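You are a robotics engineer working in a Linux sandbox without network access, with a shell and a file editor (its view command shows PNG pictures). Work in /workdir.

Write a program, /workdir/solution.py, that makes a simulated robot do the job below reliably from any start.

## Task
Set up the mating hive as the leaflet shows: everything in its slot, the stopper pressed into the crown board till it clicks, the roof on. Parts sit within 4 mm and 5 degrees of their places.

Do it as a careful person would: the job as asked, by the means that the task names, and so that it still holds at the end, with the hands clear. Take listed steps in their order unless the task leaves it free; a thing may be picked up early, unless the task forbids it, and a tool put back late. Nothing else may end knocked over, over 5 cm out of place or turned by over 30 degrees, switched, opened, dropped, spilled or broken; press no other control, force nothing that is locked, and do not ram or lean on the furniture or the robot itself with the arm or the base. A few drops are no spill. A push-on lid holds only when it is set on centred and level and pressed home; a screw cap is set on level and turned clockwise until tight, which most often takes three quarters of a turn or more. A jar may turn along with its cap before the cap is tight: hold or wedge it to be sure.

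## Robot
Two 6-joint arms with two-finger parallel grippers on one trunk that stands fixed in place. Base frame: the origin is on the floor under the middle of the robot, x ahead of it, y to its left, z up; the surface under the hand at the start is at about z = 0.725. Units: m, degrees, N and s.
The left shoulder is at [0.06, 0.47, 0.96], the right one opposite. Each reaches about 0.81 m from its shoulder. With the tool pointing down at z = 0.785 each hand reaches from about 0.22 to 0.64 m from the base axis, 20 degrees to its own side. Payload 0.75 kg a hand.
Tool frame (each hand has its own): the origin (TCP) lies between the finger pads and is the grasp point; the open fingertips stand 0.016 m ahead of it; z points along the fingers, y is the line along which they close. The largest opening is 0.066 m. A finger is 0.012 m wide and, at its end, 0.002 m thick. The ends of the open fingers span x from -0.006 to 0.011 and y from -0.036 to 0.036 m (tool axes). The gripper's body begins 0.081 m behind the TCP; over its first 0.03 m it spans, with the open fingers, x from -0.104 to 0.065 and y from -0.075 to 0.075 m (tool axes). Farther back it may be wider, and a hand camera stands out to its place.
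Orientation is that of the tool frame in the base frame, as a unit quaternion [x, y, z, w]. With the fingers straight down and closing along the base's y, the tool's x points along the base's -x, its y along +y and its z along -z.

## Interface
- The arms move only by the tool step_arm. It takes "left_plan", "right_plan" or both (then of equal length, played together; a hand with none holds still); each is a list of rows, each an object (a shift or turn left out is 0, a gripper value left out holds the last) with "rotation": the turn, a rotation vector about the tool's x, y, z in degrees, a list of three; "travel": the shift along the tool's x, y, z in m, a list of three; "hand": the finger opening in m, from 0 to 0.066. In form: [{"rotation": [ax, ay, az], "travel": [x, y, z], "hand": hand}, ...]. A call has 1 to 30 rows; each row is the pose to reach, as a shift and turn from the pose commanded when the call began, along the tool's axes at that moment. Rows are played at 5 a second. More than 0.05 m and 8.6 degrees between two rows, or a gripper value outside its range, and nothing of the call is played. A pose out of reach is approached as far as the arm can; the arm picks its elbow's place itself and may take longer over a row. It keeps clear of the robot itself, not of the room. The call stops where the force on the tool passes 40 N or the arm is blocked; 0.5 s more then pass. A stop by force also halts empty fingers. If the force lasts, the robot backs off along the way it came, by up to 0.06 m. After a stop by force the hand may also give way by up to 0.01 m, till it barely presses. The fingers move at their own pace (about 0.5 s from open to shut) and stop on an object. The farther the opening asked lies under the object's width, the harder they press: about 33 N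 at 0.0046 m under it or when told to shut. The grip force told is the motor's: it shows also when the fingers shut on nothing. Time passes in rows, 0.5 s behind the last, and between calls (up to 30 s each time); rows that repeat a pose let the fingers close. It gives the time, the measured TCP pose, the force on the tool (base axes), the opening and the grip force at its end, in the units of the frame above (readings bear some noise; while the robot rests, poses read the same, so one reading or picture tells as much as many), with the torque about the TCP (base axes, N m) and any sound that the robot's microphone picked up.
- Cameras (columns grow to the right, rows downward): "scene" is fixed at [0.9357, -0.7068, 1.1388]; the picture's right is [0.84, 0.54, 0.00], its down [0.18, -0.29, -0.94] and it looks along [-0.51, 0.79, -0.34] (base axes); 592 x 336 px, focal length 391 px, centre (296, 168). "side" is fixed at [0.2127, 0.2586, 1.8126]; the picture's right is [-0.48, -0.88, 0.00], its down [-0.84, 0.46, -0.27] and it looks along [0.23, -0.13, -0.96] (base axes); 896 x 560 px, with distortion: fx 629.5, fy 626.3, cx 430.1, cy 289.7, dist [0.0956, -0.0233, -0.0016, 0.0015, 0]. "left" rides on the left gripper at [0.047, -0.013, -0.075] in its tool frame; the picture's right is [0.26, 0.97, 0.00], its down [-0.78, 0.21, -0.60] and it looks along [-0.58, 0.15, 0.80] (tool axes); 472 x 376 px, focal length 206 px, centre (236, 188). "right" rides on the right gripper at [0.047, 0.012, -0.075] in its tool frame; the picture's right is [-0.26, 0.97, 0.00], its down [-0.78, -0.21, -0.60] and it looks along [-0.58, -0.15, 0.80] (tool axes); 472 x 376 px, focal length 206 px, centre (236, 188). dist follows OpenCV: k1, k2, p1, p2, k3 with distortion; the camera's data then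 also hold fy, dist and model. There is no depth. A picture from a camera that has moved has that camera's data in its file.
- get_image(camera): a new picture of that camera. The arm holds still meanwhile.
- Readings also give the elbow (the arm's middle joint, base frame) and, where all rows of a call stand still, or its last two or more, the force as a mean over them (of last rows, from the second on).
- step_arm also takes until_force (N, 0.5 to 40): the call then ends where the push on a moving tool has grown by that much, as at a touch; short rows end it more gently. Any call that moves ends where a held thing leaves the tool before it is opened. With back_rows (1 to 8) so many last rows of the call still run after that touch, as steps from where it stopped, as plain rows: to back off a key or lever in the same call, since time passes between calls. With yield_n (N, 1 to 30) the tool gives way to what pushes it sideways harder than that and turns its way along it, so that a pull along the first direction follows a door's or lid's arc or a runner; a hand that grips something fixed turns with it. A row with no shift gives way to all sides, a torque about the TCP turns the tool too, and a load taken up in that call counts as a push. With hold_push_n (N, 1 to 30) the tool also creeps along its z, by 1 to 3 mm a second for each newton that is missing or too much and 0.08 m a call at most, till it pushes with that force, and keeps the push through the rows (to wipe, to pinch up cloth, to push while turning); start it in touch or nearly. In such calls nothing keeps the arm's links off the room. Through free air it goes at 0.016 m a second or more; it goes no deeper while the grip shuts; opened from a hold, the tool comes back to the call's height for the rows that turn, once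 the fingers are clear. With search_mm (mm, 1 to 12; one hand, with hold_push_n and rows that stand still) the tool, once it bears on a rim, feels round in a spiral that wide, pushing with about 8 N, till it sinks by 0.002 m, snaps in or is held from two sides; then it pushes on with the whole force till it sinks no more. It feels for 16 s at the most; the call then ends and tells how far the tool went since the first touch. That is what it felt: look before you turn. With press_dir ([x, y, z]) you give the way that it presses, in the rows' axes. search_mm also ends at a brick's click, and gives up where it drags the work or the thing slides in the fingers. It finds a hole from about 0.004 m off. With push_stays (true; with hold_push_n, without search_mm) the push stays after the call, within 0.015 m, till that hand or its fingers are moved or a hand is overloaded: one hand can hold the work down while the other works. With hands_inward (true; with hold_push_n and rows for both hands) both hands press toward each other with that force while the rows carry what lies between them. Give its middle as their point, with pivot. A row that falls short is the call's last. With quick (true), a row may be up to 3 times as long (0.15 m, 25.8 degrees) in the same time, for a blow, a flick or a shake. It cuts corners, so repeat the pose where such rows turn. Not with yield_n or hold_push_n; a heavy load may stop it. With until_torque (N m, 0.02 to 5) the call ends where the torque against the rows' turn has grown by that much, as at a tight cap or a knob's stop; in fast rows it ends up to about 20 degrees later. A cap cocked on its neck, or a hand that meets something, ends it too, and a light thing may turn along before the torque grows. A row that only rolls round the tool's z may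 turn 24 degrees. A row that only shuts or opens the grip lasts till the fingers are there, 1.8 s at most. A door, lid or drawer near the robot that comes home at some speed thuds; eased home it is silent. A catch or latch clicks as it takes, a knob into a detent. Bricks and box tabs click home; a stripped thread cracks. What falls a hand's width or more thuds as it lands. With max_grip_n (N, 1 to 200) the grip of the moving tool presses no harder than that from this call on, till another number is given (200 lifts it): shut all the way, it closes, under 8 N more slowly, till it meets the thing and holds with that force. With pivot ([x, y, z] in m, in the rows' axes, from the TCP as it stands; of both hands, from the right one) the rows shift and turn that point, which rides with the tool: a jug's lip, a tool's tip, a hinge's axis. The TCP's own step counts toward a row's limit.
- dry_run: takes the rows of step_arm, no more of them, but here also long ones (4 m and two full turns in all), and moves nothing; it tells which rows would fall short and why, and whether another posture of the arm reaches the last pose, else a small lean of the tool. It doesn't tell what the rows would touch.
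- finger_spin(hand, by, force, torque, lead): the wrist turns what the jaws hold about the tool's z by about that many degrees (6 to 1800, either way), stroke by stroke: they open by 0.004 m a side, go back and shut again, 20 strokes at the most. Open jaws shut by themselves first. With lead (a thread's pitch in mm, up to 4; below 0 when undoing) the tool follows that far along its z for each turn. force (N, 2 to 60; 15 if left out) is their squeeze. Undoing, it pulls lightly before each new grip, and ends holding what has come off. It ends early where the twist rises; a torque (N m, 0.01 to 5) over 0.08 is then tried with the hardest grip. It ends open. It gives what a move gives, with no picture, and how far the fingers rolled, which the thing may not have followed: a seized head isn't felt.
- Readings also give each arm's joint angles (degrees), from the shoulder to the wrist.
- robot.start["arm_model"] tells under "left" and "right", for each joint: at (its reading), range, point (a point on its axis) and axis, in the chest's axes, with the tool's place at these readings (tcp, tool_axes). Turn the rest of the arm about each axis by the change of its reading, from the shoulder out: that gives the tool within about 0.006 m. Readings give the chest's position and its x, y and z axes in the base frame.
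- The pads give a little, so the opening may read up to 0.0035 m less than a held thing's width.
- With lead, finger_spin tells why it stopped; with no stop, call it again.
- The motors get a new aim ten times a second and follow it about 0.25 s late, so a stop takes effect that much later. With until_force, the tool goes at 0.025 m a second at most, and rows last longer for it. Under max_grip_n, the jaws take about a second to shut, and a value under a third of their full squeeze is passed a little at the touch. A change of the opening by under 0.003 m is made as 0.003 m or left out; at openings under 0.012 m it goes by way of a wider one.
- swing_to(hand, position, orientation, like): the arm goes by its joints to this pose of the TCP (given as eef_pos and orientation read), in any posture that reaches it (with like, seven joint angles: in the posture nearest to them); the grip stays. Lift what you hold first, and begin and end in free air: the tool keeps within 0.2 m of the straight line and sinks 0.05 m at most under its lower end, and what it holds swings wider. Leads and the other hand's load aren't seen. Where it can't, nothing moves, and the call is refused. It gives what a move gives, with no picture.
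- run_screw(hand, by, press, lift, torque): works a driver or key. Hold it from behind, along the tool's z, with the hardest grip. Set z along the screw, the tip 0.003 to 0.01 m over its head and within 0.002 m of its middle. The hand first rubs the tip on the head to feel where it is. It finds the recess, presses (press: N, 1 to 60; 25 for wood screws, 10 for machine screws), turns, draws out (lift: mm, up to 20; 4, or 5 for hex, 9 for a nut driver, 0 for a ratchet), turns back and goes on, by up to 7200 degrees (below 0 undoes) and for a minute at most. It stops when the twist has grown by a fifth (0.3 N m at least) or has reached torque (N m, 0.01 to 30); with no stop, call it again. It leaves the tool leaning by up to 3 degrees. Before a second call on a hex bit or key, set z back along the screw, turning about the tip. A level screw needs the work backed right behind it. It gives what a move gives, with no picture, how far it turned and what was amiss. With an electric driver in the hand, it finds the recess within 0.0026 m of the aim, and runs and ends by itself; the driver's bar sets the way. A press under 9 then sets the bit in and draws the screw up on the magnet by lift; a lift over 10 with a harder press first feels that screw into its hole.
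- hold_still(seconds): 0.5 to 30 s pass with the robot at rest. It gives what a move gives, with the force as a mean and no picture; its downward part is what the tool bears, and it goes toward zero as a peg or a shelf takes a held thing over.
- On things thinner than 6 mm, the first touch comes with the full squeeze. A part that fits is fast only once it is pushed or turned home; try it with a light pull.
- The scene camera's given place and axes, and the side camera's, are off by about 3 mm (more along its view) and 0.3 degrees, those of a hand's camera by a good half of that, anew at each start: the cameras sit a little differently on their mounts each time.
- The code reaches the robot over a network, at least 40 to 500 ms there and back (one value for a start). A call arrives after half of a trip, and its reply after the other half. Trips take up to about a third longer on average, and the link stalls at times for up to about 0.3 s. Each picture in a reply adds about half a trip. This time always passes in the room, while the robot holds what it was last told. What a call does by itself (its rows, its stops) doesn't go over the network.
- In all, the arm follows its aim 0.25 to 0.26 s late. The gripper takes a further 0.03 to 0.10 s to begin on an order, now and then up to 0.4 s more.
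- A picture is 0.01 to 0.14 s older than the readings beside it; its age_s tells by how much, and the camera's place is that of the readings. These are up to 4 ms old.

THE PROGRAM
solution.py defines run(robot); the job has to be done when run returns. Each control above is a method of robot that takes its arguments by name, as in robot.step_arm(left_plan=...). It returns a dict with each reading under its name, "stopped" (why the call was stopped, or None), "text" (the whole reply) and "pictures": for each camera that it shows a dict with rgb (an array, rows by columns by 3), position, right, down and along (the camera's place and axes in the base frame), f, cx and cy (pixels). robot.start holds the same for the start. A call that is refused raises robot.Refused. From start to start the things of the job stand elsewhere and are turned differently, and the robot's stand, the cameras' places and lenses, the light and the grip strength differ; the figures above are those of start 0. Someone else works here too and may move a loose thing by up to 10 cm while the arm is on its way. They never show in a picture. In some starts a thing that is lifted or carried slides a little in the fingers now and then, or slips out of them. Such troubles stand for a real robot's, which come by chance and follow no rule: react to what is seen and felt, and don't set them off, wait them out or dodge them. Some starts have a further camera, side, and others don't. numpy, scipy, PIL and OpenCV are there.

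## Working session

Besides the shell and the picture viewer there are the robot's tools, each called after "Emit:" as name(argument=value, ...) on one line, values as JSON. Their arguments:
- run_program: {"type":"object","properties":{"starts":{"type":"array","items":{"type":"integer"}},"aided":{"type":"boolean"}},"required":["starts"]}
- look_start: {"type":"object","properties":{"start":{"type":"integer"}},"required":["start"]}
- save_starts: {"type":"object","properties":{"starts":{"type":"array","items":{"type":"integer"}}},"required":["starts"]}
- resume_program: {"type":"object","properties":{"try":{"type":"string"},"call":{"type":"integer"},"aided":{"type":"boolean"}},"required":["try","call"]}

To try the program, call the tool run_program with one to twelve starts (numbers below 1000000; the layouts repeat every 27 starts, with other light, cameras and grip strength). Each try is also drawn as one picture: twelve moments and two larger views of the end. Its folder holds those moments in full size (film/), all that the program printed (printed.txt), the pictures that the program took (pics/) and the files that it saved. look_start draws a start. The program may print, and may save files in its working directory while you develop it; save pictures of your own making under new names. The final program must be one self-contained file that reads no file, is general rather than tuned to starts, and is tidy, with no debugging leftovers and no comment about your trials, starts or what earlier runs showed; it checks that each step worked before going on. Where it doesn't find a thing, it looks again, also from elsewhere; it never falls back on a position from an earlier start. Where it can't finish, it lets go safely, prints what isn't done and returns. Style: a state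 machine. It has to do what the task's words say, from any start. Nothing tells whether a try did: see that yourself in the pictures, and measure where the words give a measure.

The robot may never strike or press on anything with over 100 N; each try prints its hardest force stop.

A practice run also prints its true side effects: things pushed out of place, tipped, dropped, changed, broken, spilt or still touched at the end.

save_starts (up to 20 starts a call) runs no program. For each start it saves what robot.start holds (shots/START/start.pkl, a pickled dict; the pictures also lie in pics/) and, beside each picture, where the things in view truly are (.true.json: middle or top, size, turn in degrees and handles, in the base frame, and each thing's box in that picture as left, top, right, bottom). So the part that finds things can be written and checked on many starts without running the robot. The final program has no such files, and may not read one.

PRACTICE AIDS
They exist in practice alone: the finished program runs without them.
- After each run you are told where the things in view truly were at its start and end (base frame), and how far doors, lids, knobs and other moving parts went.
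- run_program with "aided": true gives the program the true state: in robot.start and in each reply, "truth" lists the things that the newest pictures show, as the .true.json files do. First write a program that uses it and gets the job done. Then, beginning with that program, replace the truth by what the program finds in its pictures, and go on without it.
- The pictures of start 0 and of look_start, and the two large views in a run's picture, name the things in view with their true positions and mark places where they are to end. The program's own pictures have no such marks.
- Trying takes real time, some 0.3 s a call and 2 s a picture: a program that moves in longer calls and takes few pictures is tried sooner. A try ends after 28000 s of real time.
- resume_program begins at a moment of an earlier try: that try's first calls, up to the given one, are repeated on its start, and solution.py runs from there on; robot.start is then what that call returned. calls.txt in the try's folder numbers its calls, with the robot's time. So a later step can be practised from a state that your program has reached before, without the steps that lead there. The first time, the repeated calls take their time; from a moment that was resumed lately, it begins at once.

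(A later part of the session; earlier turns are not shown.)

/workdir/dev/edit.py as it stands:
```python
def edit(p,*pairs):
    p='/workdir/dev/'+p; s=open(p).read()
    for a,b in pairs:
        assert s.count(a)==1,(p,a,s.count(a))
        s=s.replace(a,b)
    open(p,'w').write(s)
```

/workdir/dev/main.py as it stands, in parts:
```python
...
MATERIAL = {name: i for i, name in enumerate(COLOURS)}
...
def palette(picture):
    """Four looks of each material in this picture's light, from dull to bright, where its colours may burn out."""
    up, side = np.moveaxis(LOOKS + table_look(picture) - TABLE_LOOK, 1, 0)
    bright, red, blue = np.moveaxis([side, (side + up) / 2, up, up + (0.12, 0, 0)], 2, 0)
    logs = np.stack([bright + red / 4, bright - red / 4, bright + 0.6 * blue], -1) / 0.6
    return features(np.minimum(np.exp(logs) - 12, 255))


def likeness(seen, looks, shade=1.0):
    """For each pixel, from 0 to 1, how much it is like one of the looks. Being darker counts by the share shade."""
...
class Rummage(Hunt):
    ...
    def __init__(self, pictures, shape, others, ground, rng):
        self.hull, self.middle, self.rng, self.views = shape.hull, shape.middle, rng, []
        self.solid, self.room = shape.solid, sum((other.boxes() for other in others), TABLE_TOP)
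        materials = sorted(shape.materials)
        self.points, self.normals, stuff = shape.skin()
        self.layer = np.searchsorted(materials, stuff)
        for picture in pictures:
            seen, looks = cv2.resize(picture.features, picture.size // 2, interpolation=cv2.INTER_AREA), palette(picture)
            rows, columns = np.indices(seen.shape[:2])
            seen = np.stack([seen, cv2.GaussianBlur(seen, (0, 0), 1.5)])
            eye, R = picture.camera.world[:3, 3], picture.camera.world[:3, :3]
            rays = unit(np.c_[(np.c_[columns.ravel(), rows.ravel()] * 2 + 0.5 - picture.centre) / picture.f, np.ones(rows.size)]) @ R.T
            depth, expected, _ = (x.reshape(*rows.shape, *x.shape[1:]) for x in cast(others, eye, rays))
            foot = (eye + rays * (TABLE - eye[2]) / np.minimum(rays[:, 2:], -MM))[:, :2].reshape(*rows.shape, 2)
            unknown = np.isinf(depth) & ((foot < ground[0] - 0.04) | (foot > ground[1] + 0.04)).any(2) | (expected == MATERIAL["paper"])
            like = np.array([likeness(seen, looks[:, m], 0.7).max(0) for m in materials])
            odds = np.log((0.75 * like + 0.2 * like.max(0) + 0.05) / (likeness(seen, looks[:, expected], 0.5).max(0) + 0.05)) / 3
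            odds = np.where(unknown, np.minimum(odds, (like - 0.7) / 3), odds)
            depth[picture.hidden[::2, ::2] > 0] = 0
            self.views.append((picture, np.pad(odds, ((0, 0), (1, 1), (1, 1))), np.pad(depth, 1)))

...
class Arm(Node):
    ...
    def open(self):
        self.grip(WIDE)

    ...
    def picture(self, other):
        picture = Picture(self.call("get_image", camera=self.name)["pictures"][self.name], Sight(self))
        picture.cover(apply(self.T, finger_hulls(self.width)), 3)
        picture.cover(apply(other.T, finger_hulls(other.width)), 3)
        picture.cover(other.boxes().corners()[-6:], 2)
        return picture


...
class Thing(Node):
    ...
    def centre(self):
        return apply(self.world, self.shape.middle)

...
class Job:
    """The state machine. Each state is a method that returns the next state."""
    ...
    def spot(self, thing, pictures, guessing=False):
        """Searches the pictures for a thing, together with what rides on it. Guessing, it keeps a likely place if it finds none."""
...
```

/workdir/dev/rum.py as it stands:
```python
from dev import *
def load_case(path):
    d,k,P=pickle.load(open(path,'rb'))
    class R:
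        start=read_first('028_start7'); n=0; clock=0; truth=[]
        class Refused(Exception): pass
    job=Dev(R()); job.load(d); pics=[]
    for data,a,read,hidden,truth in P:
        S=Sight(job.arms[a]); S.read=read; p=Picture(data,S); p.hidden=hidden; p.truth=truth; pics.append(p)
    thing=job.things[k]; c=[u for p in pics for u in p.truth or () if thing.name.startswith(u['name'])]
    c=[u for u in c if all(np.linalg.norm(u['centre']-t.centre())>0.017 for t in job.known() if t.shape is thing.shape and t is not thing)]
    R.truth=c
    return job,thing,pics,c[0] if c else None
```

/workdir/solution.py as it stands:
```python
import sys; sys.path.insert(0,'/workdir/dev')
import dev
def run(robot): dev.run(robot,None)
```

```bash
cd /workdir/dev; cat dev.py; cat ovs.sh; cat stub.sh
```

```text
"""Development harness: logs, overlays, replay."""
import os
os.environ.setdefault('OMP_NUM_THREADS','1'); os.environ.setdefault('OPENBLAS_NUM_THREADS','1')
import sys, time, pickle, traceback, glob, re
sys.path.insert(0,'/workdir/dev')
import main
from main import *
from world import true_pose, NAMES
np.set_printoptions(precision=2,suppress=True,linewidth=200)
def _print(*a):
    print(*a)
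    if isinstance(a[-1],ValueError): traceback.print_exc(file=sys.stdout)
main.print=_print
class Logged:
    def __init__(s,r):
        s.t0=time.time(); s.r=r; s.start=r.start; s.Refused=r.Refused; s.n=0; s.clock=0; s.truth={}; s.f=open('log.pkl','wb'); s.put('start',{},r.start)
    def put(s,name,a,rep):
        pickle.dump((name,a,rep),s.f); s.f.flush()
        if isinstance(rep,dict):
            s.clock=rep.get('clock',s.clock)
            if name!='get_image': s.last=rep
            if rep.get('truth'): s.truth=rep['truth']
    def __getattr__(s,name):
        def f(**a):
            try: rep=getattr(s.r,name)(**a)
            except s.Refused as e: s.put(name,a,str(e)); raise
            s.n+=1; s.put(name,a,rep)
            if time.time()-s.t0>2600: raise TimeoutError('dev limit')
            if name!='get_image':
                extra=[l for l in rep['text'].split('\n') if l.strip() and not l.startswith(('clock','left_','right_','chest','left joints allow','right joints allow','stops so far'))]
                if extra: print('   [%d] %s'%(s.n,' | '.join(extra)[:400]))
            return rep
        return f
def read_log(run):
    f=open(f'/workdir/runs/{run}/log.pkl','rb'); out=[]
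    while True:
        try: out.append(pickle.load(f))
        except EOFError: return out
def read_first(run): return pickle.load(open(f'/workdir/runs/{run}/log.pkl','rb'))[2]
class Replay:
    class Refused(Exception): pass
    def __init__(s,run): s.L=read_log(run); s.start=s.L[0][2]; s.i=0; s.n=0; s.clock=0; s.truth={}
    def __getattr__(s,name):
        def f(**a):
            s.i+=1
            if s.i>=len(s.L): raise SystemExit('end of log')
            n,b,rep=s.L[s.i]
            if n!=name or set(a)!=set(b) and name!='get_image' or a.get('camera')!=b.get('camera'): raise SystemExit(f'diverged at {s.i}: {name} {list(a)} vs {n} {list(b)}')
            if isinstance(rep,str): raise s.Refused(rep)
            s.n+=1; s.clock=rep.get('clock',s.clock)
            if name!='get_image': s.last=rep
            if rep.get('truth'): s.truth=rep['truth']
            return rep
        return f
def overlay(job,pictures,things,tag,k=2):
    ims=[]; dots=[]
    for p in pictures[:4]:
        im=cv2.resize(p.rgb,None,fx=k,fy=k,interpolation=cv2.INTER_CUBIC)
        for t in things:
            o=Outline(p,t,list(dict.fromkeys(job.known()+[t])),900)
            if not len(o.points): continue
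            score,at=o.profile(3.5,0.5); v=(score*np.exp(-0.5*at**2)).max(1)
            for u,x in zip((p.project(apply(t.world,o.points))+.5)*k-.5,v): im[int(round(u[1])),int(round(u[0]))]=(0,255,0) if x>.45 else (0,0,255) if x>.15 else (255,0,255)
        ims.append(im)
    os.makedirs('ov',exist_ok=True); cv2.imwrite(f'ov/{job.robot.n:04d}_{tag}.jpg',np.hstack(ims)[...,::-1],[1,92,cv2.IMWRITE_JPEG_SAMPLING_FACTOR,cv2.IMWRITE_JPEG_SAMPLING_FACTOR_444])
def short(t): return t.name.replace('comb frame ','fr').split()[-1][:6]
def vs_truth(job,things):
    out=[]
    for t in things:
        c=[u for u in job.robot.truth or () if t.name.startswith(u['name'])]
        if c and t.name!='leaflet':
            u=min(c,key=lambda u:np.linalg.norm(u['centre']-t.centre())); T=t.world
            out.append('%s%s y%+.0f t%.0f/%.0f'%(short(t),((t.centre()-u['centre'])*1000).round(0),(math.degrees(math.atan2(T[1,0],T[0,0]))-u['yaw']+90)%180-90,math.degrees(math.acos(min(1,T[2,2]))),u['tilt']))
    return ' '.join(out)
class Dev(Job):
    def say(s,*a): print('%4d %5.0fs'%(s.robot.n,s.robot.clock),*a,flush=True)
    depth=0
    def match(s,pictures,things):
        if not s.depth: s.snap(pictures,things)
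        t0=time.process_time(); s.depth+=1; lost=super().match(pictures,things); s.depth-=1
        if s.depth: return lost
        f=s.fit; txt=' '.join('%s %.2f/%.0f'%(short(t),f.share[t],f.due[t]) for t in f.things if f.due[t]>1)
        held=[t for t in things if t in s.parts and (isinstance(t.parent,Arm) or t.parent is s.hive) and s.hive in things and t is s.part]
        for t in held:
            g=min(t.goals,key=lambda g:angle_between(g,inv(s.hive.world)@t.world)); e=step_between(g,inv(s.hive.world)@t.world)
            txt+=' | off %s %s'%((g[:3,:3]@e[:3]*1000).round(1),np.degrees(g[:3,:3]@e[3:]).round(1))
        s.say('match',''.join(p.camera.arm.name[0] for p in pictures),txt,'LOST '+str([t.name for t in lost]) if lost else '','%.1fs'%(time.process_time()-t0),vs_truth(s,things[:2]))
        overlay(s,pictures,things,'m'); return lost
    def case(s,thing,pictures):
        os.makedirs('cases',exist_ok=True)
        P=[(dict(rgb=p.rgb,f=p.f[0],cx=p.centre[0]+.5,cy=p.centre[1]+.5),s.arms.index(p.camera.arm),p.camera.read,p.hidden,p.truth) for p in pictures]
        pickle.dump((s.data(),s.things.index(thing),P),open('cases/%04d_%s.pkl'%(s.robot.n,short(thing)),'wb'))
    def spot(s,thing,pictures,*more,**kw):
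        if thing.tumbles and len(pictures)>1: s.case(thing,pictures)
        t0=time.process_time(); ok=super().spot(thing,pictures,*more,**kw)
        if ok or len(pictures)>1: s.say('spot',thing.name,len(pictures),ok,'%.2f/%.0f'%(s.fit.share[thing],s.fit.due[thing]) if ok else '',thing.centre().round(3),'%.1fs'%(time.process_time()-t0),vs_truth(s,[thing]) if ok else '')
        if ok: overlay(s,list({p:0 for p,t in s.fit.pairs}),s.family(thing),'s'+short(thing))
        return ok
    def lower(s,arm,T,points,*a):
        ok=super().lower(arm,T,points,*a)
        s.say('   lower',ok,((arm.T-T)[:3,3]*1000).round(1),'miss %.1f'%(arm.miss(T,points)*1000),'F',s.robot.last.get(arm.name+'_ft_force')); return ok
    def take(s,arm,thing,grip):
        T=thing.world@grip.T
        s.say('take',arm.name,thing.name,'tilt %.0f'%math.degrees(math.acos(np.clip(-T[2,2],-1,1))),'q',joints_for(arm.shoulder,T).round(0),'w %.1f'%(grip.width*1000)); super().take(arm,thing,grip); s.say('   width %.1f'%(arm.width*1000))
    def choose(s):
        if not getattr(s,'told',0): s.told=1; s.say('ALL',vs_truth(s,s.known()),[a.error for a in s.arms])
        s.dump(); return super().choose()
    def photo(s,arm):
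        p=super().photo(arm); p.n=s.robot.n; p.truth=s.robot.truth; return p
    def snap(s,pictures,things):
        with open('snaps.pkl','ab') as f: pickle.dump(dict(s.data(),n=s.robot.n,pics=[p.n for p in pictures],things=[s.things.index(t) for t in things],part=s.part and s.things.index(s.part)),f)
    def dump(s): os.makedirs('st',exist_ok=True); pickle.dump(s.data(),open(f'st/{s.robot.n:04d}.pkl','wb'))
    def data(s):
        idx=lambda n:None if n is None else s.belief.nodes.index(n)
        d={'nodes':[(idx(n.parent),n.state(),{k:getattr(n,k) for k in ('known','seen','tumbles','placed','bias','way','aim','aim_is_exact','opening','read','width') if hasattr(n,k)}) for n in s.belief.nodes],'cov':s.belief.cov,'stations':s.stations,'ground':s.planner.ground}
        return d
    def load(s,path):
        d=pickle.load(open(path,'rb')) if isinstance(path,str) else path; N=s.belief.nodes
        for n,(p,st,more) in zip(N,d['nodes']):
            n.parent=None if p is None else N[p]; n.__dict__.update(more); n.nudge(st,np.zeros(6))
        s.belief.cov=d['cov']; s.stations=d['stations']; g=d.get('ground'); s.planner.ground=FIELD if g is None or np.array_equal(g,FIELD) else np.array([g.min(0),g.max(0)]); s.planner.searching=False
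        for t in s.things: t.seen=t.seen or t.known
class Surveyor(Dev):
    def survey(s):
        s.look_round(SURVEY); s.say('ALL',vs_truth(s,s.known()),[a.error for a in s.arms]); s.dump()
def survey(robot):
    out=sys.stdout; sys.stdout=open('log.txt','w'); Surveyor(Logged(robot)).run(); sys.stdout.close(); sys.stdout=out
def run(robot,resume=None):
    out=sys.stdout; sys.stdout=open('log.txt','w',buffering=1)
    try: run_(robot,resume)
    finally: sys.stdout.close(); sys.stdout=out
    L=open('log.txt').read().split('\n'); c=Counter(re.sub(r'[0-9.]{3,}','',l)[:70] for l in L if l.startswith(('Trouble','Not done','The hive is','Traceback')))
    print('; '.join('%s x%d'%kv for kv in c.items()),'|',L[-2][:160])
def run_(robot,resume=None):
    t0=time.time()
    if resume:
        class R:
            start=dict(robot.start,**{k:v for k,v in read_first(resume[0]).items() if k not in('truth',)})
            def __getattr__(s,n): return getattr(robot,n)
        r=Logged(R()); job=Dev(r); job.load(f'/workdir/runs/{resume[0]}/st/{resume[1]:04d}.pkl'); r.n=resume[1]
    else: r=Logged(robot); job=Dev(r)
    if resume and not all(t.known for t in job.parts):
        def first(): del job.survey; return job.recover
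        job.survey=first
    try: job.run()
    except Exception: traceback.print_exc(file=sys.stdout)
    job.say('END placed',[short(p) for p in job.parts if p.placed],'real %.0fs'%(time.time()-t0))
def full(run): return os.path.basename(sorted(glob.glob(f'/workdir/runs/{run}*'))[0])
def resumed(run):
    m=re.search(r"\('(\w+)',(\d+)\)",open(f'/workdir/runs/{run}/solution.py').read()); return m and (m[1],int(m[2]))
if __name__=='__main__':
    os.system('rm -rf /tmp/rp'); os.makedirs('/tmp/rp'); os.chdir('/tmp/rp'); name=full(sys.argv[1]); r=Replay(name); job=Dev(r); R=resumed(name)
    if R: job.load(f'/workdir/runs/{R[0]}/st/{R[1]:04d}.pkl'); r.n=R[1]
    job.run()
#!/bin/bash
# ovs.sh RUN scale n...
r=$(ls -d /workdir/runs/$1* | head -1); s=$2; shift; shift
python3 - "$r" "$s" "$@" <<'P'
import sys,glob,cv2,numpy as np
r,s=sys.argv[1],float(sys.argv[2]); T=[]
for n in sys.argv[3:]:
    f=sorted(glob.glob(f'{r}/ov/{int(n.split("_")[0]):04d}_{n.split("_")[1] if "_" in n else ""}*'))[0]; im=cv2.imread(f)
    for k in range(im.shape[1]//944):
        t=cv2.resize(im[:,944*k:944*k+944],None,fx=s,fy=s,interpolation=cv2.INTER_AREA); cv2.putText(t,n,(5,20),0,.7,(0,255,255),2); T.append(t)
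c=min(len(T),int(1500/(944*s)))
while len(T)%c: T.append(T[0]*0)
cv2.imwrite('/workdir/v/a.png',np.vstack([np.hstack(T[i:i+c]) for i in range(0,len(T),c)]))
P
#!/bin/bash
# stub.sh [run call]
if [ -n "$1" ]; then R="('$(basename /workdir/runs/$1*)',$2)"; else R=None; fi
echo "import sys; sys.path.insert(0,'/workdir/dev')
import dev
def run(robot): dev.run(robot,$R)" > /workdir/solution.py
```

```bash
cd /workdir/dev; ls /workdir/runs/*/cases/*.pkl | wc -l; ls /workdir/runs/*/cases/*.pkl | sed 's/.*_//' | sort | uniq -c; ls /workdir/runs/068_start3055/cases | head -20; cat > tb.py <<'E'
from rum import *
ims=[]
for path in sys.argv[1:]:
    job,thing,pics,truth=load_case(path)
    for p in pics[:5]:
        seen, looks = cv2.resize(p.features, p.size // 2, interpolation=cv2.INTER_AREA), palette(p)
        bare=np.uint8((likeness(cv2.GaussianBlur(seen,(0,0),1.5), looks[:1, MATERIAL["table"]]) > 0.4)&(p.hidden[::2,::2]==0))
        bare=cv2.morphologyEx(bare,cv2.MORPH_OPEN,np.ones((3,3)))
        c=cv2.morphologyEx(bare,cv2.MORPH_CLOSE,np.ones((31,31)))
        im=cv2.resize(p.rgb,p.size//2,interpolation=cv2.INTER_AREA).copy()
        m=im.copy(); m[c==0]//=3; m[(bare>0)]=(0,90,0)
        ims.append(np.vstack([im,m]))
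while len(ims)%5: ims.append(ims[0]*0)
cv2.imwrite('/workdir/v/a.png',np.vstack([np.hstack(ims[i:i+5]) for i in range(0,len(ims),5)])[...,::-1])
E
python tb.py /workdir/runs/068_start3055/cases/0072_slide.pkl /workdir/runs/068_start3055/cases/0125_slide.pkl cases/040_0223_fr1.pkl
```

```text
933
     38 board.pkl
    104 exclud.pkl
     38 feeder.pkl
     21 fr1.pkl
     16 fr2.pkl
     35 fr3.pkl
     14 fr4.pkl
    142 roof.pkl
    453 slide.pkl
     72 stoppe.pkl
0024_slide.pkl
0028_slide.pkl
0065_slide.pkl
0067_slide.pkl
0070_slide.pkl
0072_slide.pkl
0095_slide.pkl
0099_slide.pkl
0101_slide.pkl
0103_slide.pkl
0105_slide.pkl
0125_slide.pkl
0129_slide.pkl
0131_slide.pkl
0133_slide.pkl
0136_slide.pkl
0140_slide.pkl
0142_slide.pkl
0144_slide.pkl
0146_slide.pkl
```

View /workdir/v/a.png

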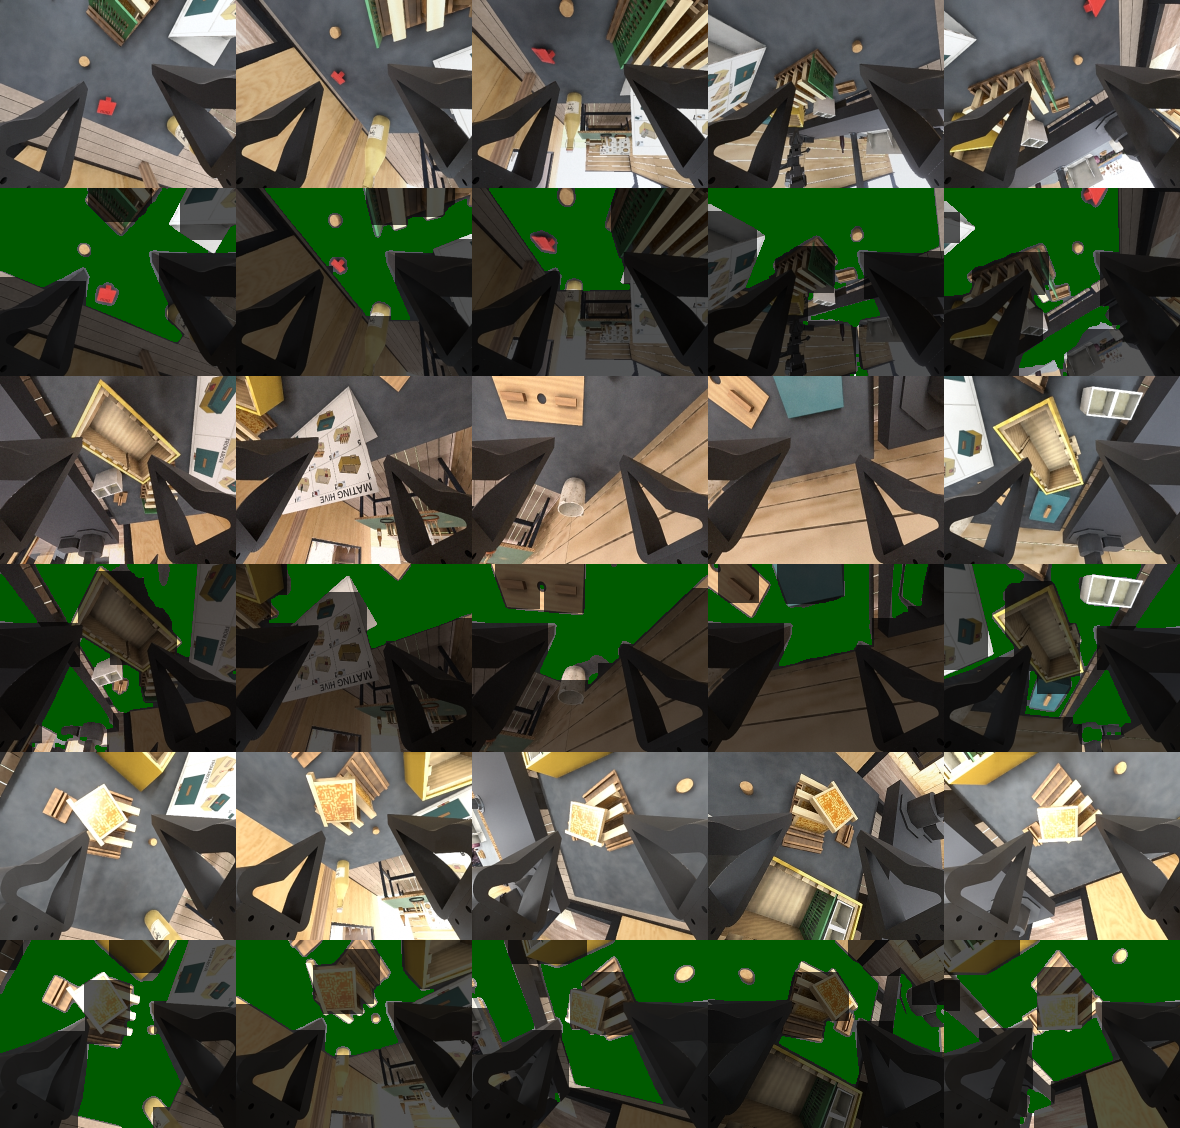

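```bash
cd /workdir/dev; cp main.py /tmp/main_old.py; python - <<'E'
from edit import edit
edit('src/d_search.py',
('''            unknown = np.isinf(depth) & ((foot < ground[0] - 0.04) | (foot > ground[1] + 0.04)).any(2) | (expected == MATERIAL["paper"])
''','''            bare = np.uint8(likeness(seen[1], looks[:1, MATERIAL["table"]]) > 0.4) * (picture.hidden[::2, ::2] == 0)
            table = cv2.morphologyEx(cv2.erode(bare, None), cv2.MORPH_CLOSE, np.ones((41, 41)))
            beyond = ((foot < ground[0] - 0.04) | (foot > ground[1] + 0.04)).any(2) & (table == 0)
            unknown = np.isinf(depth) & beyond | (expected == MATERIAL["paper"])
'''))
E
./build.sh; python lint.py | grep -v unused
cat > rt.py <<'E'
"""rt.py MAINFILE OUT part nparts [glob]: spot on saved cases"""
import sys,importlib.util,os
os.environ['OMP_NUM_THREADS']='1'; os.environ['OPENBLAS_NUM_THREADS']='1'
spec=importlib.util.spec_from_file_location('main',sys.argv[1]); m=importlib.util.module_from_spec(spec); sys.modules['main']=m; spec.loader.exec_module(m)
from rum import *
cv2.setNumThreads(1)
paths=open(sys.argv[3]).read().split()
with open(sys.argv[2],'w',buffering=1) as f:
    for path in paths:
        try: job,thing,pics,truth=load_case(path)
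        except Exception as e: print(path,'ERR',e,file=f); continue
        t0=time.process_time(); ok=Job.spot(job,thing,pics)
        d=np.linalg.norm(thing.centre()-truth['centre'])*1000 if truth else -1
        print(path[14:],len(pics),'ok' if ok else '--','%.0f'%d if ok else 'T' if truth else 'N','%.1fs'%(time.process_time()-t0),file=f)
E
ls /workdir/runs/068_start3055/cases/*.pkl | head -12 > /tmp/l1; python rt.py main.py /tmp/o1 /tmp/l1; cat /tmp/o1; ls /workdir/runs/*/cases/*.pkl | grep -v "00[0-3]._slide" | sed 's/.cases.*_/ /' | sort | uniq -c | awk '{print $1,substr($2,15),$3}' | tr '\n' ';'
```

```text
long lines 0 lines 2485
068_start3055/cases/0024_slide.pkl 10 ok 6 8.3s
068_start3055/cases/0028_slide.pkl 2 ok 5 6.4s
068_start3055/cases/0065_slide.pkl 2 ok 13 7.2s
068_start3055/cases/0067_slide.pkl 3 ok 11 10.2s
068_start3055/cases/0070_slide.pkl 4 ok 11 11.3s
068_start3055/cases/0072_slide.pkl 5 ok 11 12.3s
068_start3055/cases/0095_slide.pkl 10 ok 13 17.0s
068_start3055/cases/0099_slide.pkl 2 ok 12 7.7s
068_start3055/cases/0101_slide.pkl 3 ok 11 10.4s
068_start3055/cases/0103_slide.pkl 4 ok 12 11.3s
068_start3055/cases/0105_slide.pkl 5 ok 11 12.2s
068_start3055/cases/0125_slide.pkl 8 ok 12 12.4s
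2 039_start7 fr2.pkl;4 040_start7 fr1.pkl;1 041_start7 fr1.pkl;16 042_start7 feeder.pkl;1 043_start9 roof.pkl;9 044_start13 exclud.pkl;1 044_start13 fr2.pkl;2 044_start14 slide.pkl;1 044_start16 board.pkl;1 046_start19 board.pkl;2 046_start20 roof.pkl;1 046_start22 feeder.pkl;2 050_start113 slide.pkl;1 050_start121 fr1.pkl;1 051_start47 fr2.pkl;1 051_start50 fr2.pkl;1 052_start1002 fr4.pkl;1 052_start1002 roof.pkl;1 052_start1003 fr1.pkl;14 052_start1004 slide.pkl;1 052_start1006 slide.pkl;1 052_start1007 feeder.pkl;1 052_start1007 fr1.pkl;1 052_start1009 fr1.pkl;1 052_start1009 slide.pkl;1 053_start1004 slide.pkl;1 053_start1014 exclud.pkl;1 053_start1017 fr2.pkl;1 053_start1019 board.pkl;1 054_start1024 exclud.pkl;1 054_start1024 slide.pkl;1 054_start1025 roof.pkl;1 054_start1027 slide.pkl;3 054_start1030 exclud.pkl;1 054_start1030 slide.pkl;1 054_start1031 slide.pkl;1 056_start1025 roof.pkl;10 057_start1025 slide.pkl;4 057_start1030 exclud.pkl;7 057_start1030 slide.pkl;1 057_start1036 feeder.pkl;19 057_start1042 exclud.pkl;1 057_start1043 slide.pkl;2 060_start1001 board.pkl;1 060_start1001 exclud.pkl;1 060_start1001 feeder.pkl;1 060_start1001 fr1.pkl;1 060_start1001 fr2.pkl;1 060_start1001 fr3.pkl;1 060_start1001 fr4.pkl;4 060_start1001 slide.pkl;25 060_start1004 board.pkl;3 060_start1004 exclud.pkl;1 060_start1004 feeder.pkl;5 060_start1004 fr1.pkl;3 060_start1004 fr2.pkl;5 060_start1004 fr3.pkl;1 060_start1004 fr4.pkl;12 060_start1004 roof.pkl;2 060_start1004 slide.pkl;2 060_start1008 board.pkl;1 060_start1008 exclud.pkl;1 060_start1008 feeder.pkl;2 060_start1008 fr1.pkl;1 060_start1008 fr2.pkl;11 060_start1008 fr3.pkl;8 060_start1008 fr4.pkl;2 060_start1008 slide.pkl;72 060_start1008 stoppe.pkl;2 060_start1012 exclud.pkl;1 060_start1012 slide.pkl;11 060_start1040 exclud.pkl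;1 060_start1040 feeder.pkl;1 060_start1040 fr1.pkl;2 060_start1040 fr2.pkl;16 060_start1040 fr3.pkl;1 060_start1040 slide.pkl;12 060_start1043 exclud.pkl;3 060_start1043 slide.pkl;15 061_start1001 exclud.pkl;1 061_start1004 exclud.pkl;1 061_start1004 feeder.pkl;1 061_start1004 fr1.pkl;2 061_start1004 fr2.pkl;1 061_start1004 fr3.pkl;1 061_start1004 fr4.pkl;2 061_start1004 slide.pkl;1 061_start1040 exclud.pkl;10 061_start1040 feeder.pkl;1 061_start1040 fr1.pkl;1 061_start1040 fr2.pkl;1 061_start1040 fr3.pkl;1 061_start1040 fr4.pkl;14 061_start1043 exclud.pkl;3 061_start1043 feeder.pkl;1 061_start1043 slide.pkl;2 062_start3001 exclud.pkl;9 062_start3001 slide.pkl;1 062_start3002 slide.pkl;3 062_start3004 board.pkl;7 062_start3007 slide.pkl;4 062_start3008 slide.pkl;1 062_start3011 board.pkl;1 063_start3013 exclud.pkl;1 063_start3013 feeder.pkl;1 063_start3014 fr1.pkl;1 063_start3020 slide.pkl;121 064_start3027 roof.pkl;1 064_start3029 board.pkl;3 064_start3029 slide.pkl;1 064_start3031 slide.pkl;1 064_start3034 slide.pkl;1 065_start3027 roof.pkl;1 066_start3027 roof.pkl;1 067_start3042 slide.pkl;2 067_start3043 exclud.pkl;2 067_start3043 slide.pkl;1 067_start3046 slide.pkl;1 068_start3043 exclud.pkl;1 068_start3043 roof.pkl;1 068_start3054 fr4.pkl;56 068_start3055 slide.pkl;1 068_start3056 board.pkl;1 068_start3056 slide.pkl;
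```

```bash
cd /workdir/dev; python - <<'E'
import glob,collections,re
by=collections.defaultdict(list)
for p in sorted(glob.glob('/workdir/runs/*/cases/*.pkl')):
    if re.search(r'00[0-3]._slide',p): continue
    by[(p.split('/')[3],p.split('_')[-1])].append(p)
L=[v[min(1,len(v)-1)] for k,v in by.items() if k[0]>='044']
print(len(L)); open('/tmp/l2','w').write('\n'.join(L))
E
cp main.py /tmp/main_new.py
(python rt.py /tmp/main_old.py /tmp/o_old /tmp/l2 >/dev/null 2>&1 &) ; (python rt.py /tmp/main_new.py /tmp/o_new /tmp/l2 >/dev/null 2>&1 &)
grep -n -B7 -A3 "Trouble" /workdir/runs/068_start3050/log.txt | cut -c1-220 | head -150
```

```text
119
128- 279   562s    lower True [-0.  -0.  -1.4] miss 0.5 F [5.2, 3.6, -1.2]
129- 280   564s    width 17.2
130- 283   569s match r fr2 0.55/76  0.2s fr2[-1. -3.  3.] y+0 t1/0
131- 289   589s match rl fr2 0.35/116 hive 0.68/901 | off [  1.2   0.7 109.3] [-0.6 -0.4  0.1]  1.5s fr2[8. 3. 1.] y+0 t1/1 hive[ 5. -1.  0.] y-1 t0/0
132- 293   598s    lower False [ 0.5  0.2 57.7] miss 20.6 F [3.0, 3.8, 7.7]
133- 295   598s match rl fr2 0.32/158 hive 0.67/888 | off [ 0.7  8.6 75.6] [ 4.6 -0.5 -0.1]  1.2s fr2[ 5. -1.  0.] y-1 t5/5 hive[ 5. -1.  0.] y-1 t0/0
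134- 301   608s match rl hive 0.63/614 | off [  1.8 -19.3  32. ] [-2.  -0.   0.9] LOST ['comb frame 2'] 2.9s fr2[ 17.  14. -20.] y-0 t2/33 hive[9. 2. 0.] y-0 t0/0
135:Trouble: not where it was: comb frame 2
136- 304   616s match r fr2 0.14/114  0.2s fr2[ 13.  11. -27.] y-0 t2/33
137- 308   629s match rl fr2 0.14/285 hive 0.69/973 | off [ -3.   -2.2 102.8] [-1.1  1.1  0.2]  2.3s fr2[ 11.   8. -25.] y-0 t2/32 hive[ 4. -0.  0.] y-1 t0/0
138- 323   657s    lower False [ 2.2  2.4 11.5] miss 7.2 F [-4.2, -6.5, 26.2]
139- 325   657s match rl fr2 0.14/184 hive 0.67/644 | off [ 1.  -6.6 29.9] [-1.6 -0.2  0.4]  1.4s fr2[ 13.  12. -33.] y-0 t2/43 hive[5. 0. 0.] y-1 t0/0
140- 331   666s match rl hive 0.66/653 | off [ 0.7 -5.8 29.1] [-1.4 -0.1 -0. ] LOST ['comb frame 2'] 2.1s fr2[ 14.  12. -34.] y+0 t1/44 hive[5. 0. 0.] y-1 t0/0
141:Trouble: not where it was: comb frame 2
142- 334   673s match r fr2 0.09/59 LOST ['comb frame 2'] 0.2s fr2[ 12.  12. -37.] y-0 t1/44
143:Trouble: not where it was: comb frame 2
144- 336   680s match r fr2 0.06/83 LOST ['comb frame 2'] 0.2s fr2[ 12.  13. -36.] y+0 t1/44
145:Trouble: not where it was: comb frame 2
146- 337   680s match r fr2 0.31/61  0.2s fr2[ 15.  17. -42.] y-0 t7/44
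147- 340   692s match rl fr2 0.20/372 hive 0.67/897 | off [ -0.8 -10.7  91.1] [-10.7   0.2   0.3]  1.9s fr2[ 15.  15. -47.] y+1 t11/53 hive[4. 0. 0.] y-1 t0/0
148:Trouble: the right arm cannot reach there
149- 343   699s match r fr2 0.32/92  0.2s fr2[ 15.  16. -48.] y+1 t12/53
150- 347   713s match rl fr2 0.14/276 hive 0.62/894 | off [  0.1  -0.4 116.1] [-1.9  0.3  0.5]  1.7s fr2[ -0.  -7. -45.] y+1 t2/64 hive[ 4. -0.  0.] y-1 t0/0
151- 359   735s    lower True [2.4 0.7 2.3] miss 3.7 F [2.6, 2.3, 7.3]
--
155- 379   758s match rl fr2 0.17/160 hive 0.62/676 | off [-0.3 -5.1 21.5] [-1.5 -0.2  0.3]  1.0s fr2[-21.  24.  20.] y-0 t2/0 hive[ 4. -0.  0.] y-1 t0/0
156- 386   770s    lower False [1.5 0.8 7.1] miss 3.4 F [-3.5, -9.2, 23.5]
157- 388   770s match rl fr2 0.17/189 hive 0.62/659 | off [ 0.1 -7.5 20.6] [-4.5 -0.2  0.5]  1.0s fr2[-21.  25.  19.] y-1 t5/0 hive[ 4. -1.  0.] y-0 t0/0
158- 391   773s match rl fr2 0.18/172 hive 0.65/612 | off [-0.7 -3.5 22.1] [-1.2  0.2  0.4]  1.0s fr2[-22.  23.  21.] y+0 t1/0 hive[4. 0. 0.] y-0 t0/0
159- 397   780s match rl fr2 0.16/166 hive 0.63/609 | off [ -0.7 -12.6  21.6] [-3.4  0.2  0.4]  1.0s fr2[  5.  -2. -39.] y-0 t3/52 hive[ 3. -0.  0.] y-0 t0/0
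160- 402   786s match rl fr2 0.16/163 hive 0.63/590 | off [-0.4 -9.9 22.2] [-1.5  0.   0.4]  1.1s fr2[  4.  -2. -38.] y-0 t2/52 hive[4. 0. 0.] y-0 t0/0
161- 408   794s match rl hive 0.62/560 | off [-0.6 -7.6 20.3] [0.3 0.  0.6] LOST ['comb frame 2'] 1.8s fr2[-17.  29.  19.] y+1 t0/0 hive[4. 1. 0.] y-0 t0/0
162:Trouble: not where it was: comb frame 2
163- 411   801s match r fr2 0.13/34  0.1s fr2[  2.  -3. -42.] y+1 t2/52
164- 415   814s match rl hive 0.65/946 | off [  2.3  -5.4 100.1] [0.9 0.5 0.1] LOST ['comb frame 2'] 2.2s fr2[  5.   2. -41.] y+0 t1/55 hive[5. 0. 0.] y+0 t0/0
165:Trouble: not where it was: comb frame 2
166- 418   820s match r fr2 0.17/31  0.1s fr2[  6.   3. -42.] y+1 t1/55
167- 424   839s match rl fr2 0.22/235 hive 0.67/914 | off [ -0.9  14.5 126.4] [ 0.5  0.1 -0.1]  1.5s fr2[ -3.  -7. -23.] y-0 t1/56 hive[4. 1. 0.] y+0 t0/0
168- 428   844s match rl fr2 0.16/266 hive 0.68/859 | off [ -0.1  11.9 124.5] [ 9.   0.1 -0.4]  1.0s fr2[ -6. -10. -10.] y-0 t9/56 hive[4. 1. 0.] y-0 t0/0
169- 431   848s match rl fr2 0.17/241 hive 0.69/784 | off [  0.4   1.4 113. ] [0.  0.2 0.3]  0.9s fr2[ -6. -10. -12.] y-1 t0/47 hive[3. 0. 0.] y-0 t0/0
170- 439   863s    lower False [ 1.4  1.5 24.8] miss 9.6 F [-0.2, -1.4, 18.5]
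171- 441   863s match rl fr2 0.32/172 hive 0.65/474 | off [-0.6 -2.8 35.8] [-5.1 -0.4 -0.1]  1.0s fr2[ -1.  -6. -15.] y-1 t5/33 hive[ 2. -1.  0.] y-1 t0/0
172- 447   871s match rl fr2 0.35/170 hive 0.64/415 | off [-1.   4.6 28.8] [2.  0.  0.3]  1.0s fr2[ -4.  -9. -22.] y-1 t2/33 hive[-0. -3.  0.] y-1 t0/0
173- 453   879s match rl fr2 0.30/130 hive 0.64/365 | off [-1.2  3.8 19.9] [ 1.1 -0.1 -0.1]  0.7s fr2[ -3.  -8. -31.] y-1 t1/33 hive[ 0. -3.  0.] y-1 t0/0
174- 459   885s match rl fr2 0.20/138 hive 0.65/365 | off [-1.6  7.  19. ] [ 2.8  0.2 -0.3]  0.8s fr2[ -4. -11. -32.] y-1 t3/32 hive[ 0. -2.  0.] y-1 t0/0
175-   [464] stopped in row 4 (right hand): the force on the tool passed its limit at 45 N (the readings are from after the stop); the commanded pose is now the measured one
176:Trouble: the right arm was stopped (stopped in row 4 (right hand): the force on the tool passed its limit at 45 N (the readings are from after the stop); the commanded pose is now the measured one)
177- 467   899s match r fr2 0.11/61 LOST ['comb frame 2'] 0.1s fr2[ -3.  -9. -35.] y-1 t0/30
178:Trouble: not where it was: comb frame 2
179- 469   905s match r fr2 0.15/60  0.1s fr2[ -4.  -9. -35.] y-1 t1/30
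180- 475   924s match rl fr2 0.15/251 hive 0.63/663 | off [  0.9  27.6 114.2] [27.6  0.   1. ]  1.5s fr2[ -7. -12. -14.] y+1 t28/33 hive[ 0. -1.  0.] y-0 t0/0
181- 480   932s match rl fr2 0.31/247 hive 0.73/528 | off [  4.4  -0.3 113.3] [ 3.7 -0.9 -0.3]  0.9s fr2[  6.   0. -13.] y+0 t4/5 hive[7. 1. 0.] y+1 t0/0
182- 483   934s match rl fr2 0.32/228 hive 0.72/531 | off [  2.5   0.6 112.7] [ 0.9 -0.3  0.5]  1.0s fr2[  6.   0. -11.] y+0 t1/2 hive[7. 0. 0.] y+1 t0/0
183:Trouble: the right arm cannot reach there
184- 492   950s match r fr2 0.17/71  0.1s fr2[  6.  -1. -12.] y+1 t0/1
185-Passing it to the other hand
186- 493   957s take left comb frame 2 tilt 48 q [ -39.   20.   80.  -49.   75. -102.] w 18.0
```

```bash
cd /workdir/dev; sed -n 118,131p /workdir/runs/068_start3050/log.txt | cut -c1-220; sed -n 186,215p /workdir/runs/068_start3050/log.txt | cut -c1-220; ./ovs.sh 068_start3050 0.75 289 295 301; sed -n 110,184p src/f_parts.py
```

```text
 255   522s match rl fr1 0.58/251 hive 0.66/587 | off [-0.  -1.  14.1] [-0.1  0.   0.1]  1.0s fr1[ 6. -1.  0.] y-1 t0/1 hive[ 5. -1.  0.] y-1 t0/0
 257   526s    lower True [0.3 0.4 0.9] miss 0.7 F [0.9, 0.9, 1.2]
 259   526s match rl fr1 0.60/207 hive 0.66/542 | off [-0.   0.1  7.2] [ 0.3  0.  -0.3]  1.0s fr1[ 6. -1. -1.] y-0 t0/1 hive[ 5. -1.  0.] y-1 t0/0
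 260   530s    lower True [-0.2  0.3  0.7] miss 0.5 F [-1.2, -0.8, 3.3]
 262   530s match rl fr1 0.60/184 hive 0.68/502 | off [ 0.4 -0.1  0.8] [0.1 0.  0. ]  0.9s fr1[ 6. -1. -0.] y-1 t0/1 hive[ 5. -1.  0.] y-1 t0/0
 269   540s match rl fr1 0.74/210 hive 0.70/919 | off [ 0.1 -0.4  0.4] [0.  0.2 0. ]  1.2s fr1[ 5. -0. -1.] y-1 t0/0 hive[ 5. -1.  0.] y-1 t0/0
Taking the comb frame 2
 269   540s take right comb frame 2 tilt 0 q [  27.   42.   71.    0.   67. -154.] w 18.0
 271   548s match r holder 0.55/297 holder 0.80/83 fr2 0.81/174 fr3 0.60/111 fr4 0.53/162  0.8s holder[ 4. -3.  0.] y-0 t0/0 holder[ 3. -3.  0.] y-0 t0/0
 274   553s match r fr2 0.55/138 holder 0.52/213  0.4s fr2[ 5. -4.  2.] y-0 t1/0 holder[ 5. -4.  0.] y-0 t0/0
 279   562s    lower True [-0.  -0.  -1.4] miss 0.5 F [5.2, 3.6, -1.2]
 280   564s    width 17.2
 283   569s match r fr2 0.55/76  0.2s fr2[-1. -3.  3.] y+0 t1/0
 289   589s match rl fr2 0.35/116 hive 0.68/901 | off [  1.2   0.7 109.3] [-0.6 -0.4  0.1]  1.5s fr2[8. 3. 1.] y+0 t1/1 hive[ 5. -1.  0.] y-1 t0/0
 493   957s take left comb frame 2 tilt 48 q [ -39.   20.   80.  -49.   75. -102.] w 18.0
 496   963s match lr fr2 0.15/95  0.3s fr2[ 5.  0. -9.] y+1 t9/10
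 500   968s match lr fr2 0.16/119  0.4s fr2[ 5.  1. -8.] y+1 t9/10
 502   972s    lower True [-0.   0.7  0.8] miss 0.7 F [1.0, 0.1, 1.8]
 505   978s    width 16.9
 506   978s match l fr2 0.38/103  0.1s fr2[ 6. -0.  1.] y+1 t10/10
Passing it to the other hand
 508   986s take right comb frame 2 tilt 28 q [  75.   23.   68.  -28.   84. -147.] w 18.0
 512   995s match rl fr2 0.50/157  0.3s fr2[ 4. -2.  1.] y+0 t23/23
 516  1000s match rl fr2 0.34/172  0.4s fr2[ 5. -1.  0.] y+0 t23/23
 520  1007s    lower True [ 0.5 -0.4 -0.6] miss 0.8 F [1.0, 2.1, 1.9]
 523  1013s    width 17.2
 524  1013s match r fr2 0.46/70  0.1s fr2[ 6. -1.  1.] y-0 t24/23
 529  1027s match rl fr2 0.50/302 hive 0.66/852 | off [ -2.2   2.3 108.7] [0.8 1.1 0.6]  0.9s fr2[ 5. -2.  1.] y+0 t1/0 hive[ 6. -0.  0.] y+0 t0/0
 537  1042s    lower True [-0.4  0.5  1.2] miss 0.9 F [0.5, 1.3, 1.1]
 539  1042s match rl fr2 0.55/167 hive 0.63/632 | off [ 1.  -0.9 19.5] [-1.   0.1  0.2]  0.9s fr2[ 6. -0.  0.] y-0 t1/1 hive[6. 0. 0.] y+0 t0/0
 544  1050s    lower True [-0.2 -0.5 -1.2] miss 0.7 F [-0.9, -0.5, 2.1]
 546  1050s match rl fr2 0.53/147 hive 0.61/591 | off [ 0.   0.4 11.2] [-0.  -0.1 -0.1]  0.9s fr2[ 6. -1.  0.] y+0 t0/1 hive[6. 0. 0.] y+0 t0/0
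 549  1056s    lower True [-0.4 -0.1  0.3] miss 0.5 F [2.6, 2.7, -0.3]
 551  1056s match rl fr2 0.51/142 hive 0.61/558 | off [-0.   0.4  6.9] [-0.1  0.   0.2]  0.9s fr2[ 5. -2. -0.] y+1 t0/1 hive[6. 0. 0.] y+0 t0/0
 554  1062s    lower True [-0.1  1.   1. ] miss 1.2 F [-6.0, -7.3, 5.2]
 556  1062s match rl fr2 0.41/123 hive 0.62/519 | off [ 0.8 -0.9  1. ] [-0.3  0.  -0. ]  0.9s fr2[ 6. -1.  0.] y+1 t0/0 hive[ 6. -0.  0.] y+1 t0/0
 563  1071s match rl fr2 0.70/230 hive 0.67/975 | off [ 0.7 -1.1  0.9] [-0.1 -0.1  0.1]  1.0s fr2[ 6.  0. -0.] y-0 t0/0 hive[ 6. -1.  0.] y+0 t0/0
Taking the comb frame 3
 563  1071s take right comb frame 3 tilt 1 q [  22.   39.   77.    1.   64. -160.] w 18.0
 566  1080s match r holder 0.60/393 holder 0.83/112 fr3 0.79/155 fr4 0.62/110  0.6s holder[ 5. -3.  0.] y+0 t0/0 holder[ 5. -4.  0.] y+0 t0/0
 569  1085s match r fr3 0.63/113 holder 0.59/437  0.4s fr3[ 5. -5.  1.] y+0 t1/0 holder[ 5. -4.  0.] y+0 t0/0
 571  1087s match r fr3 0.88/173 holder 0.60/396  0.3s fr3[ 4. -4.  1.] y+0 t1/0 holder[ 4. -5.  0.] y+0 t0/0
 575  1094s    lower True [-0.7  0.  -0. ] miss 0.8 F [0.7, -0.6, 1.6]
 576  1096s    width 17.2
        R = (ry(skew) @ rz(roll))[:3, :3]
        cost = ((height - 33) / 15) ** 2 + (skew / 12) ** 2 + (roll / 9) ** 2
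        width = (50 + 0.2 * abs(skew)) / R[0, 0]
        grips += pinches((0, 2.5, height), R @ X, width, 66 - width, range(-84, 85, 12), cost, False, toward=R @ -Y)
    for (y, z, length, lean), x in product(((1.7, 28, 56, 0), (-2.1, 30.6, 60, 26)), (0, -5, 5, -14, 14)):
        R = rx(lean)[:3, :3]
        grips += pinches((x, y, z), R @ Z, length, 66 - length, range(-56, 57, 8), 3 + lean / 10 + abs(x) / 10, False, toward=R @ -Y)
    return Part("entrance slide", SLIDE, (PORCH, -70.4, 12), [EYE],
                [(0, -25, 60), (0, -4, 37), *above(35, 28.5, 0)],
                turns=turns, rests=(rx(64), rx(-90)), grips=grips, mass=0.015, tumbles=True)


def rim_pinches(thickness, slack, side):
    """Grips on the faces of a plate: at its top to seat it, and all round to pass it on."""
    grips = [g for y in (-20, 0, 20) for g in pinches((0, y, 85), X, thickness, slack, cost=abs(y) / 30)]
    for sign, (y, z, rise) in product((-1, 1), ((side, 82, -1), (side, 60, -1), (side, 40, 0), (side - 10, 12, 1), (10, 12, 9))):
        grips += pinches((0, sign * y, z), X, thickness, slack, FAN, 1 + (z < 50), False, toward=unit((0, -sign, rise)))
    return grips


def make_excluder():
    return Part("queen excluder", EXCLUDER, (46, 0, 12), HALF_TURN, above(125, 109, 102.5, 96.5, 0), stands=False,
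                grips=rim_pinches(4, 18, 47), mass=0.03, rests=(ry(90),), turns=turns_about(EXCLUDER, EYE, rx(90)))


def make_feeder():
    grips = pinches((0, 0, 85), Y, 8, 24) + pinches((0, 0, 90), Y, 8, 24, cost=0.5)
    grips += [g for x in (-4, 4) for g in pinches((x, 0, 95), Y, 8, 24, (-44, -38, -32, 32, 38, 44), 2, False)]
    for y, z in ((-1, 0), (1, 0), (0, -1)):
        grips += pinches((0, 30 * y, 48 + 30 * z), X, 49, 17, FAN, 2, False, toward=(0, -y, -z))
    return Part("fondant feeder", FEEDER, (79.5, 0, 12), HALF_TURN, above(125, 109, 102.5, 96.5, 91, 84.5, 0), grips=grips,
                mass=0.15, rests=(EYE, ry(90), rx(90)), turns=turns_about(FEEDER, *map(rx, QUARTERS)))


def make_frames():
    grips = rim_pinches(18, 14, 44) + pinches((0, 0, 86), X, 18, 7, FAN, 4)
    for face, end, (x, y) in product((-1, 1), (-1, 1), ((4, 57.5), (6.5, 57))):
        grips += pinches((x * face, y * end, 83.5), Z, 9, 16, range(-48, 49, 12), x / 2, False, toward=-face * X)
    return [Part(f"comb frame {k + 1}", FRAME, (x, 0, 23), HALF_TURN, above(112, 19, 12.5, 6.5, 0), stands=False, grips=grips,
                 mass=0.04, rests=(EYE, ry(90)), turns=turns_about(FRAME, *map(rx, QUARTERS)))
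            for k, x in enumerate(np.take(FRAME_SLOTS, (2, 3, 1, 0)))]


def make_crown():
    grips = [g for x in (-1, 1) for g in pinches((51 * x, 0, 18), Y, 17, 20) + pinches((67.5 * x, 0, 18), X, 55, 11, cost=1)]
    for x, y in ((-1, 0), (1, 0), (0, -1), (0, 1)):
        grips += pinches((105 * x, 45 * y + 35 * x, 3), Z, 6, 18, FAN, 3, False, toward=(-x, -y, 0))
    return Part("crown board", CROWN, (0, 0, 112), HALF_TURN, above(35, 9, 0), proud=3, grips=grips, mass=0.09)


def make_stopper():
    around, grips = [rz(a) for a in range(0, 360, 30)], []
    for T in around[:6]:
        grips += [g._replace(T=g.T @ shift(z=-4.5)) for g in pinches((0, 0, 19), T[:3, 0], 26, 20, FAN)]
        grips += pinches((0, 0, 5), T[:3, 0], 24, 22, range(-90, 91, 30), 2, False, toward=Z)
    return Part("stopper", STOPPER, (0, 0, 112), around, above(35, 10, 2), proud=2.4, grips=grips, mass=0.005,
                rests=(EYE, rx(85.3), rx(180)), turns=turns_about(STOPPER, EYE, rx(180), *(T @ rx(88) for T in around)))


def make_roof():
    grips = pinches((0, 0, 58), Y, 20, 20, range(-32, 33, 16))
    for x in (-1, 1):
        grips += pinches((13 * x, 0, 58), Y, 20, 20, (-5, 5), 2.6, toward=unit((-x, 0, -1)))
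    return Part("hive roof", ROOF, (0, 0, 104), HALF_TURN, above(51, 19, 0), grips=grips, mass=0.2)


def make_parts():
    """The parts in the leaflet's order."""
    return [make_slide(), make_excluder(), make_feeder(), *make_frames(), make_crown(), make_stopper(), make_roof()]


def make_hive():
    places = [((x, y, 80), Y) for x in (0, -80, 80) for y in (-59, 59)] + [((x, 0, 80), X) for x in (-112, 112)]
    walls = [g for p, across in places for g in pinches(p, across, 14, 20, FAN, abs(p[0]) / 80, False)]
    return Thing("mating hive", HIVE, HALF_TURN, grips=walls, mass=0.25)
```

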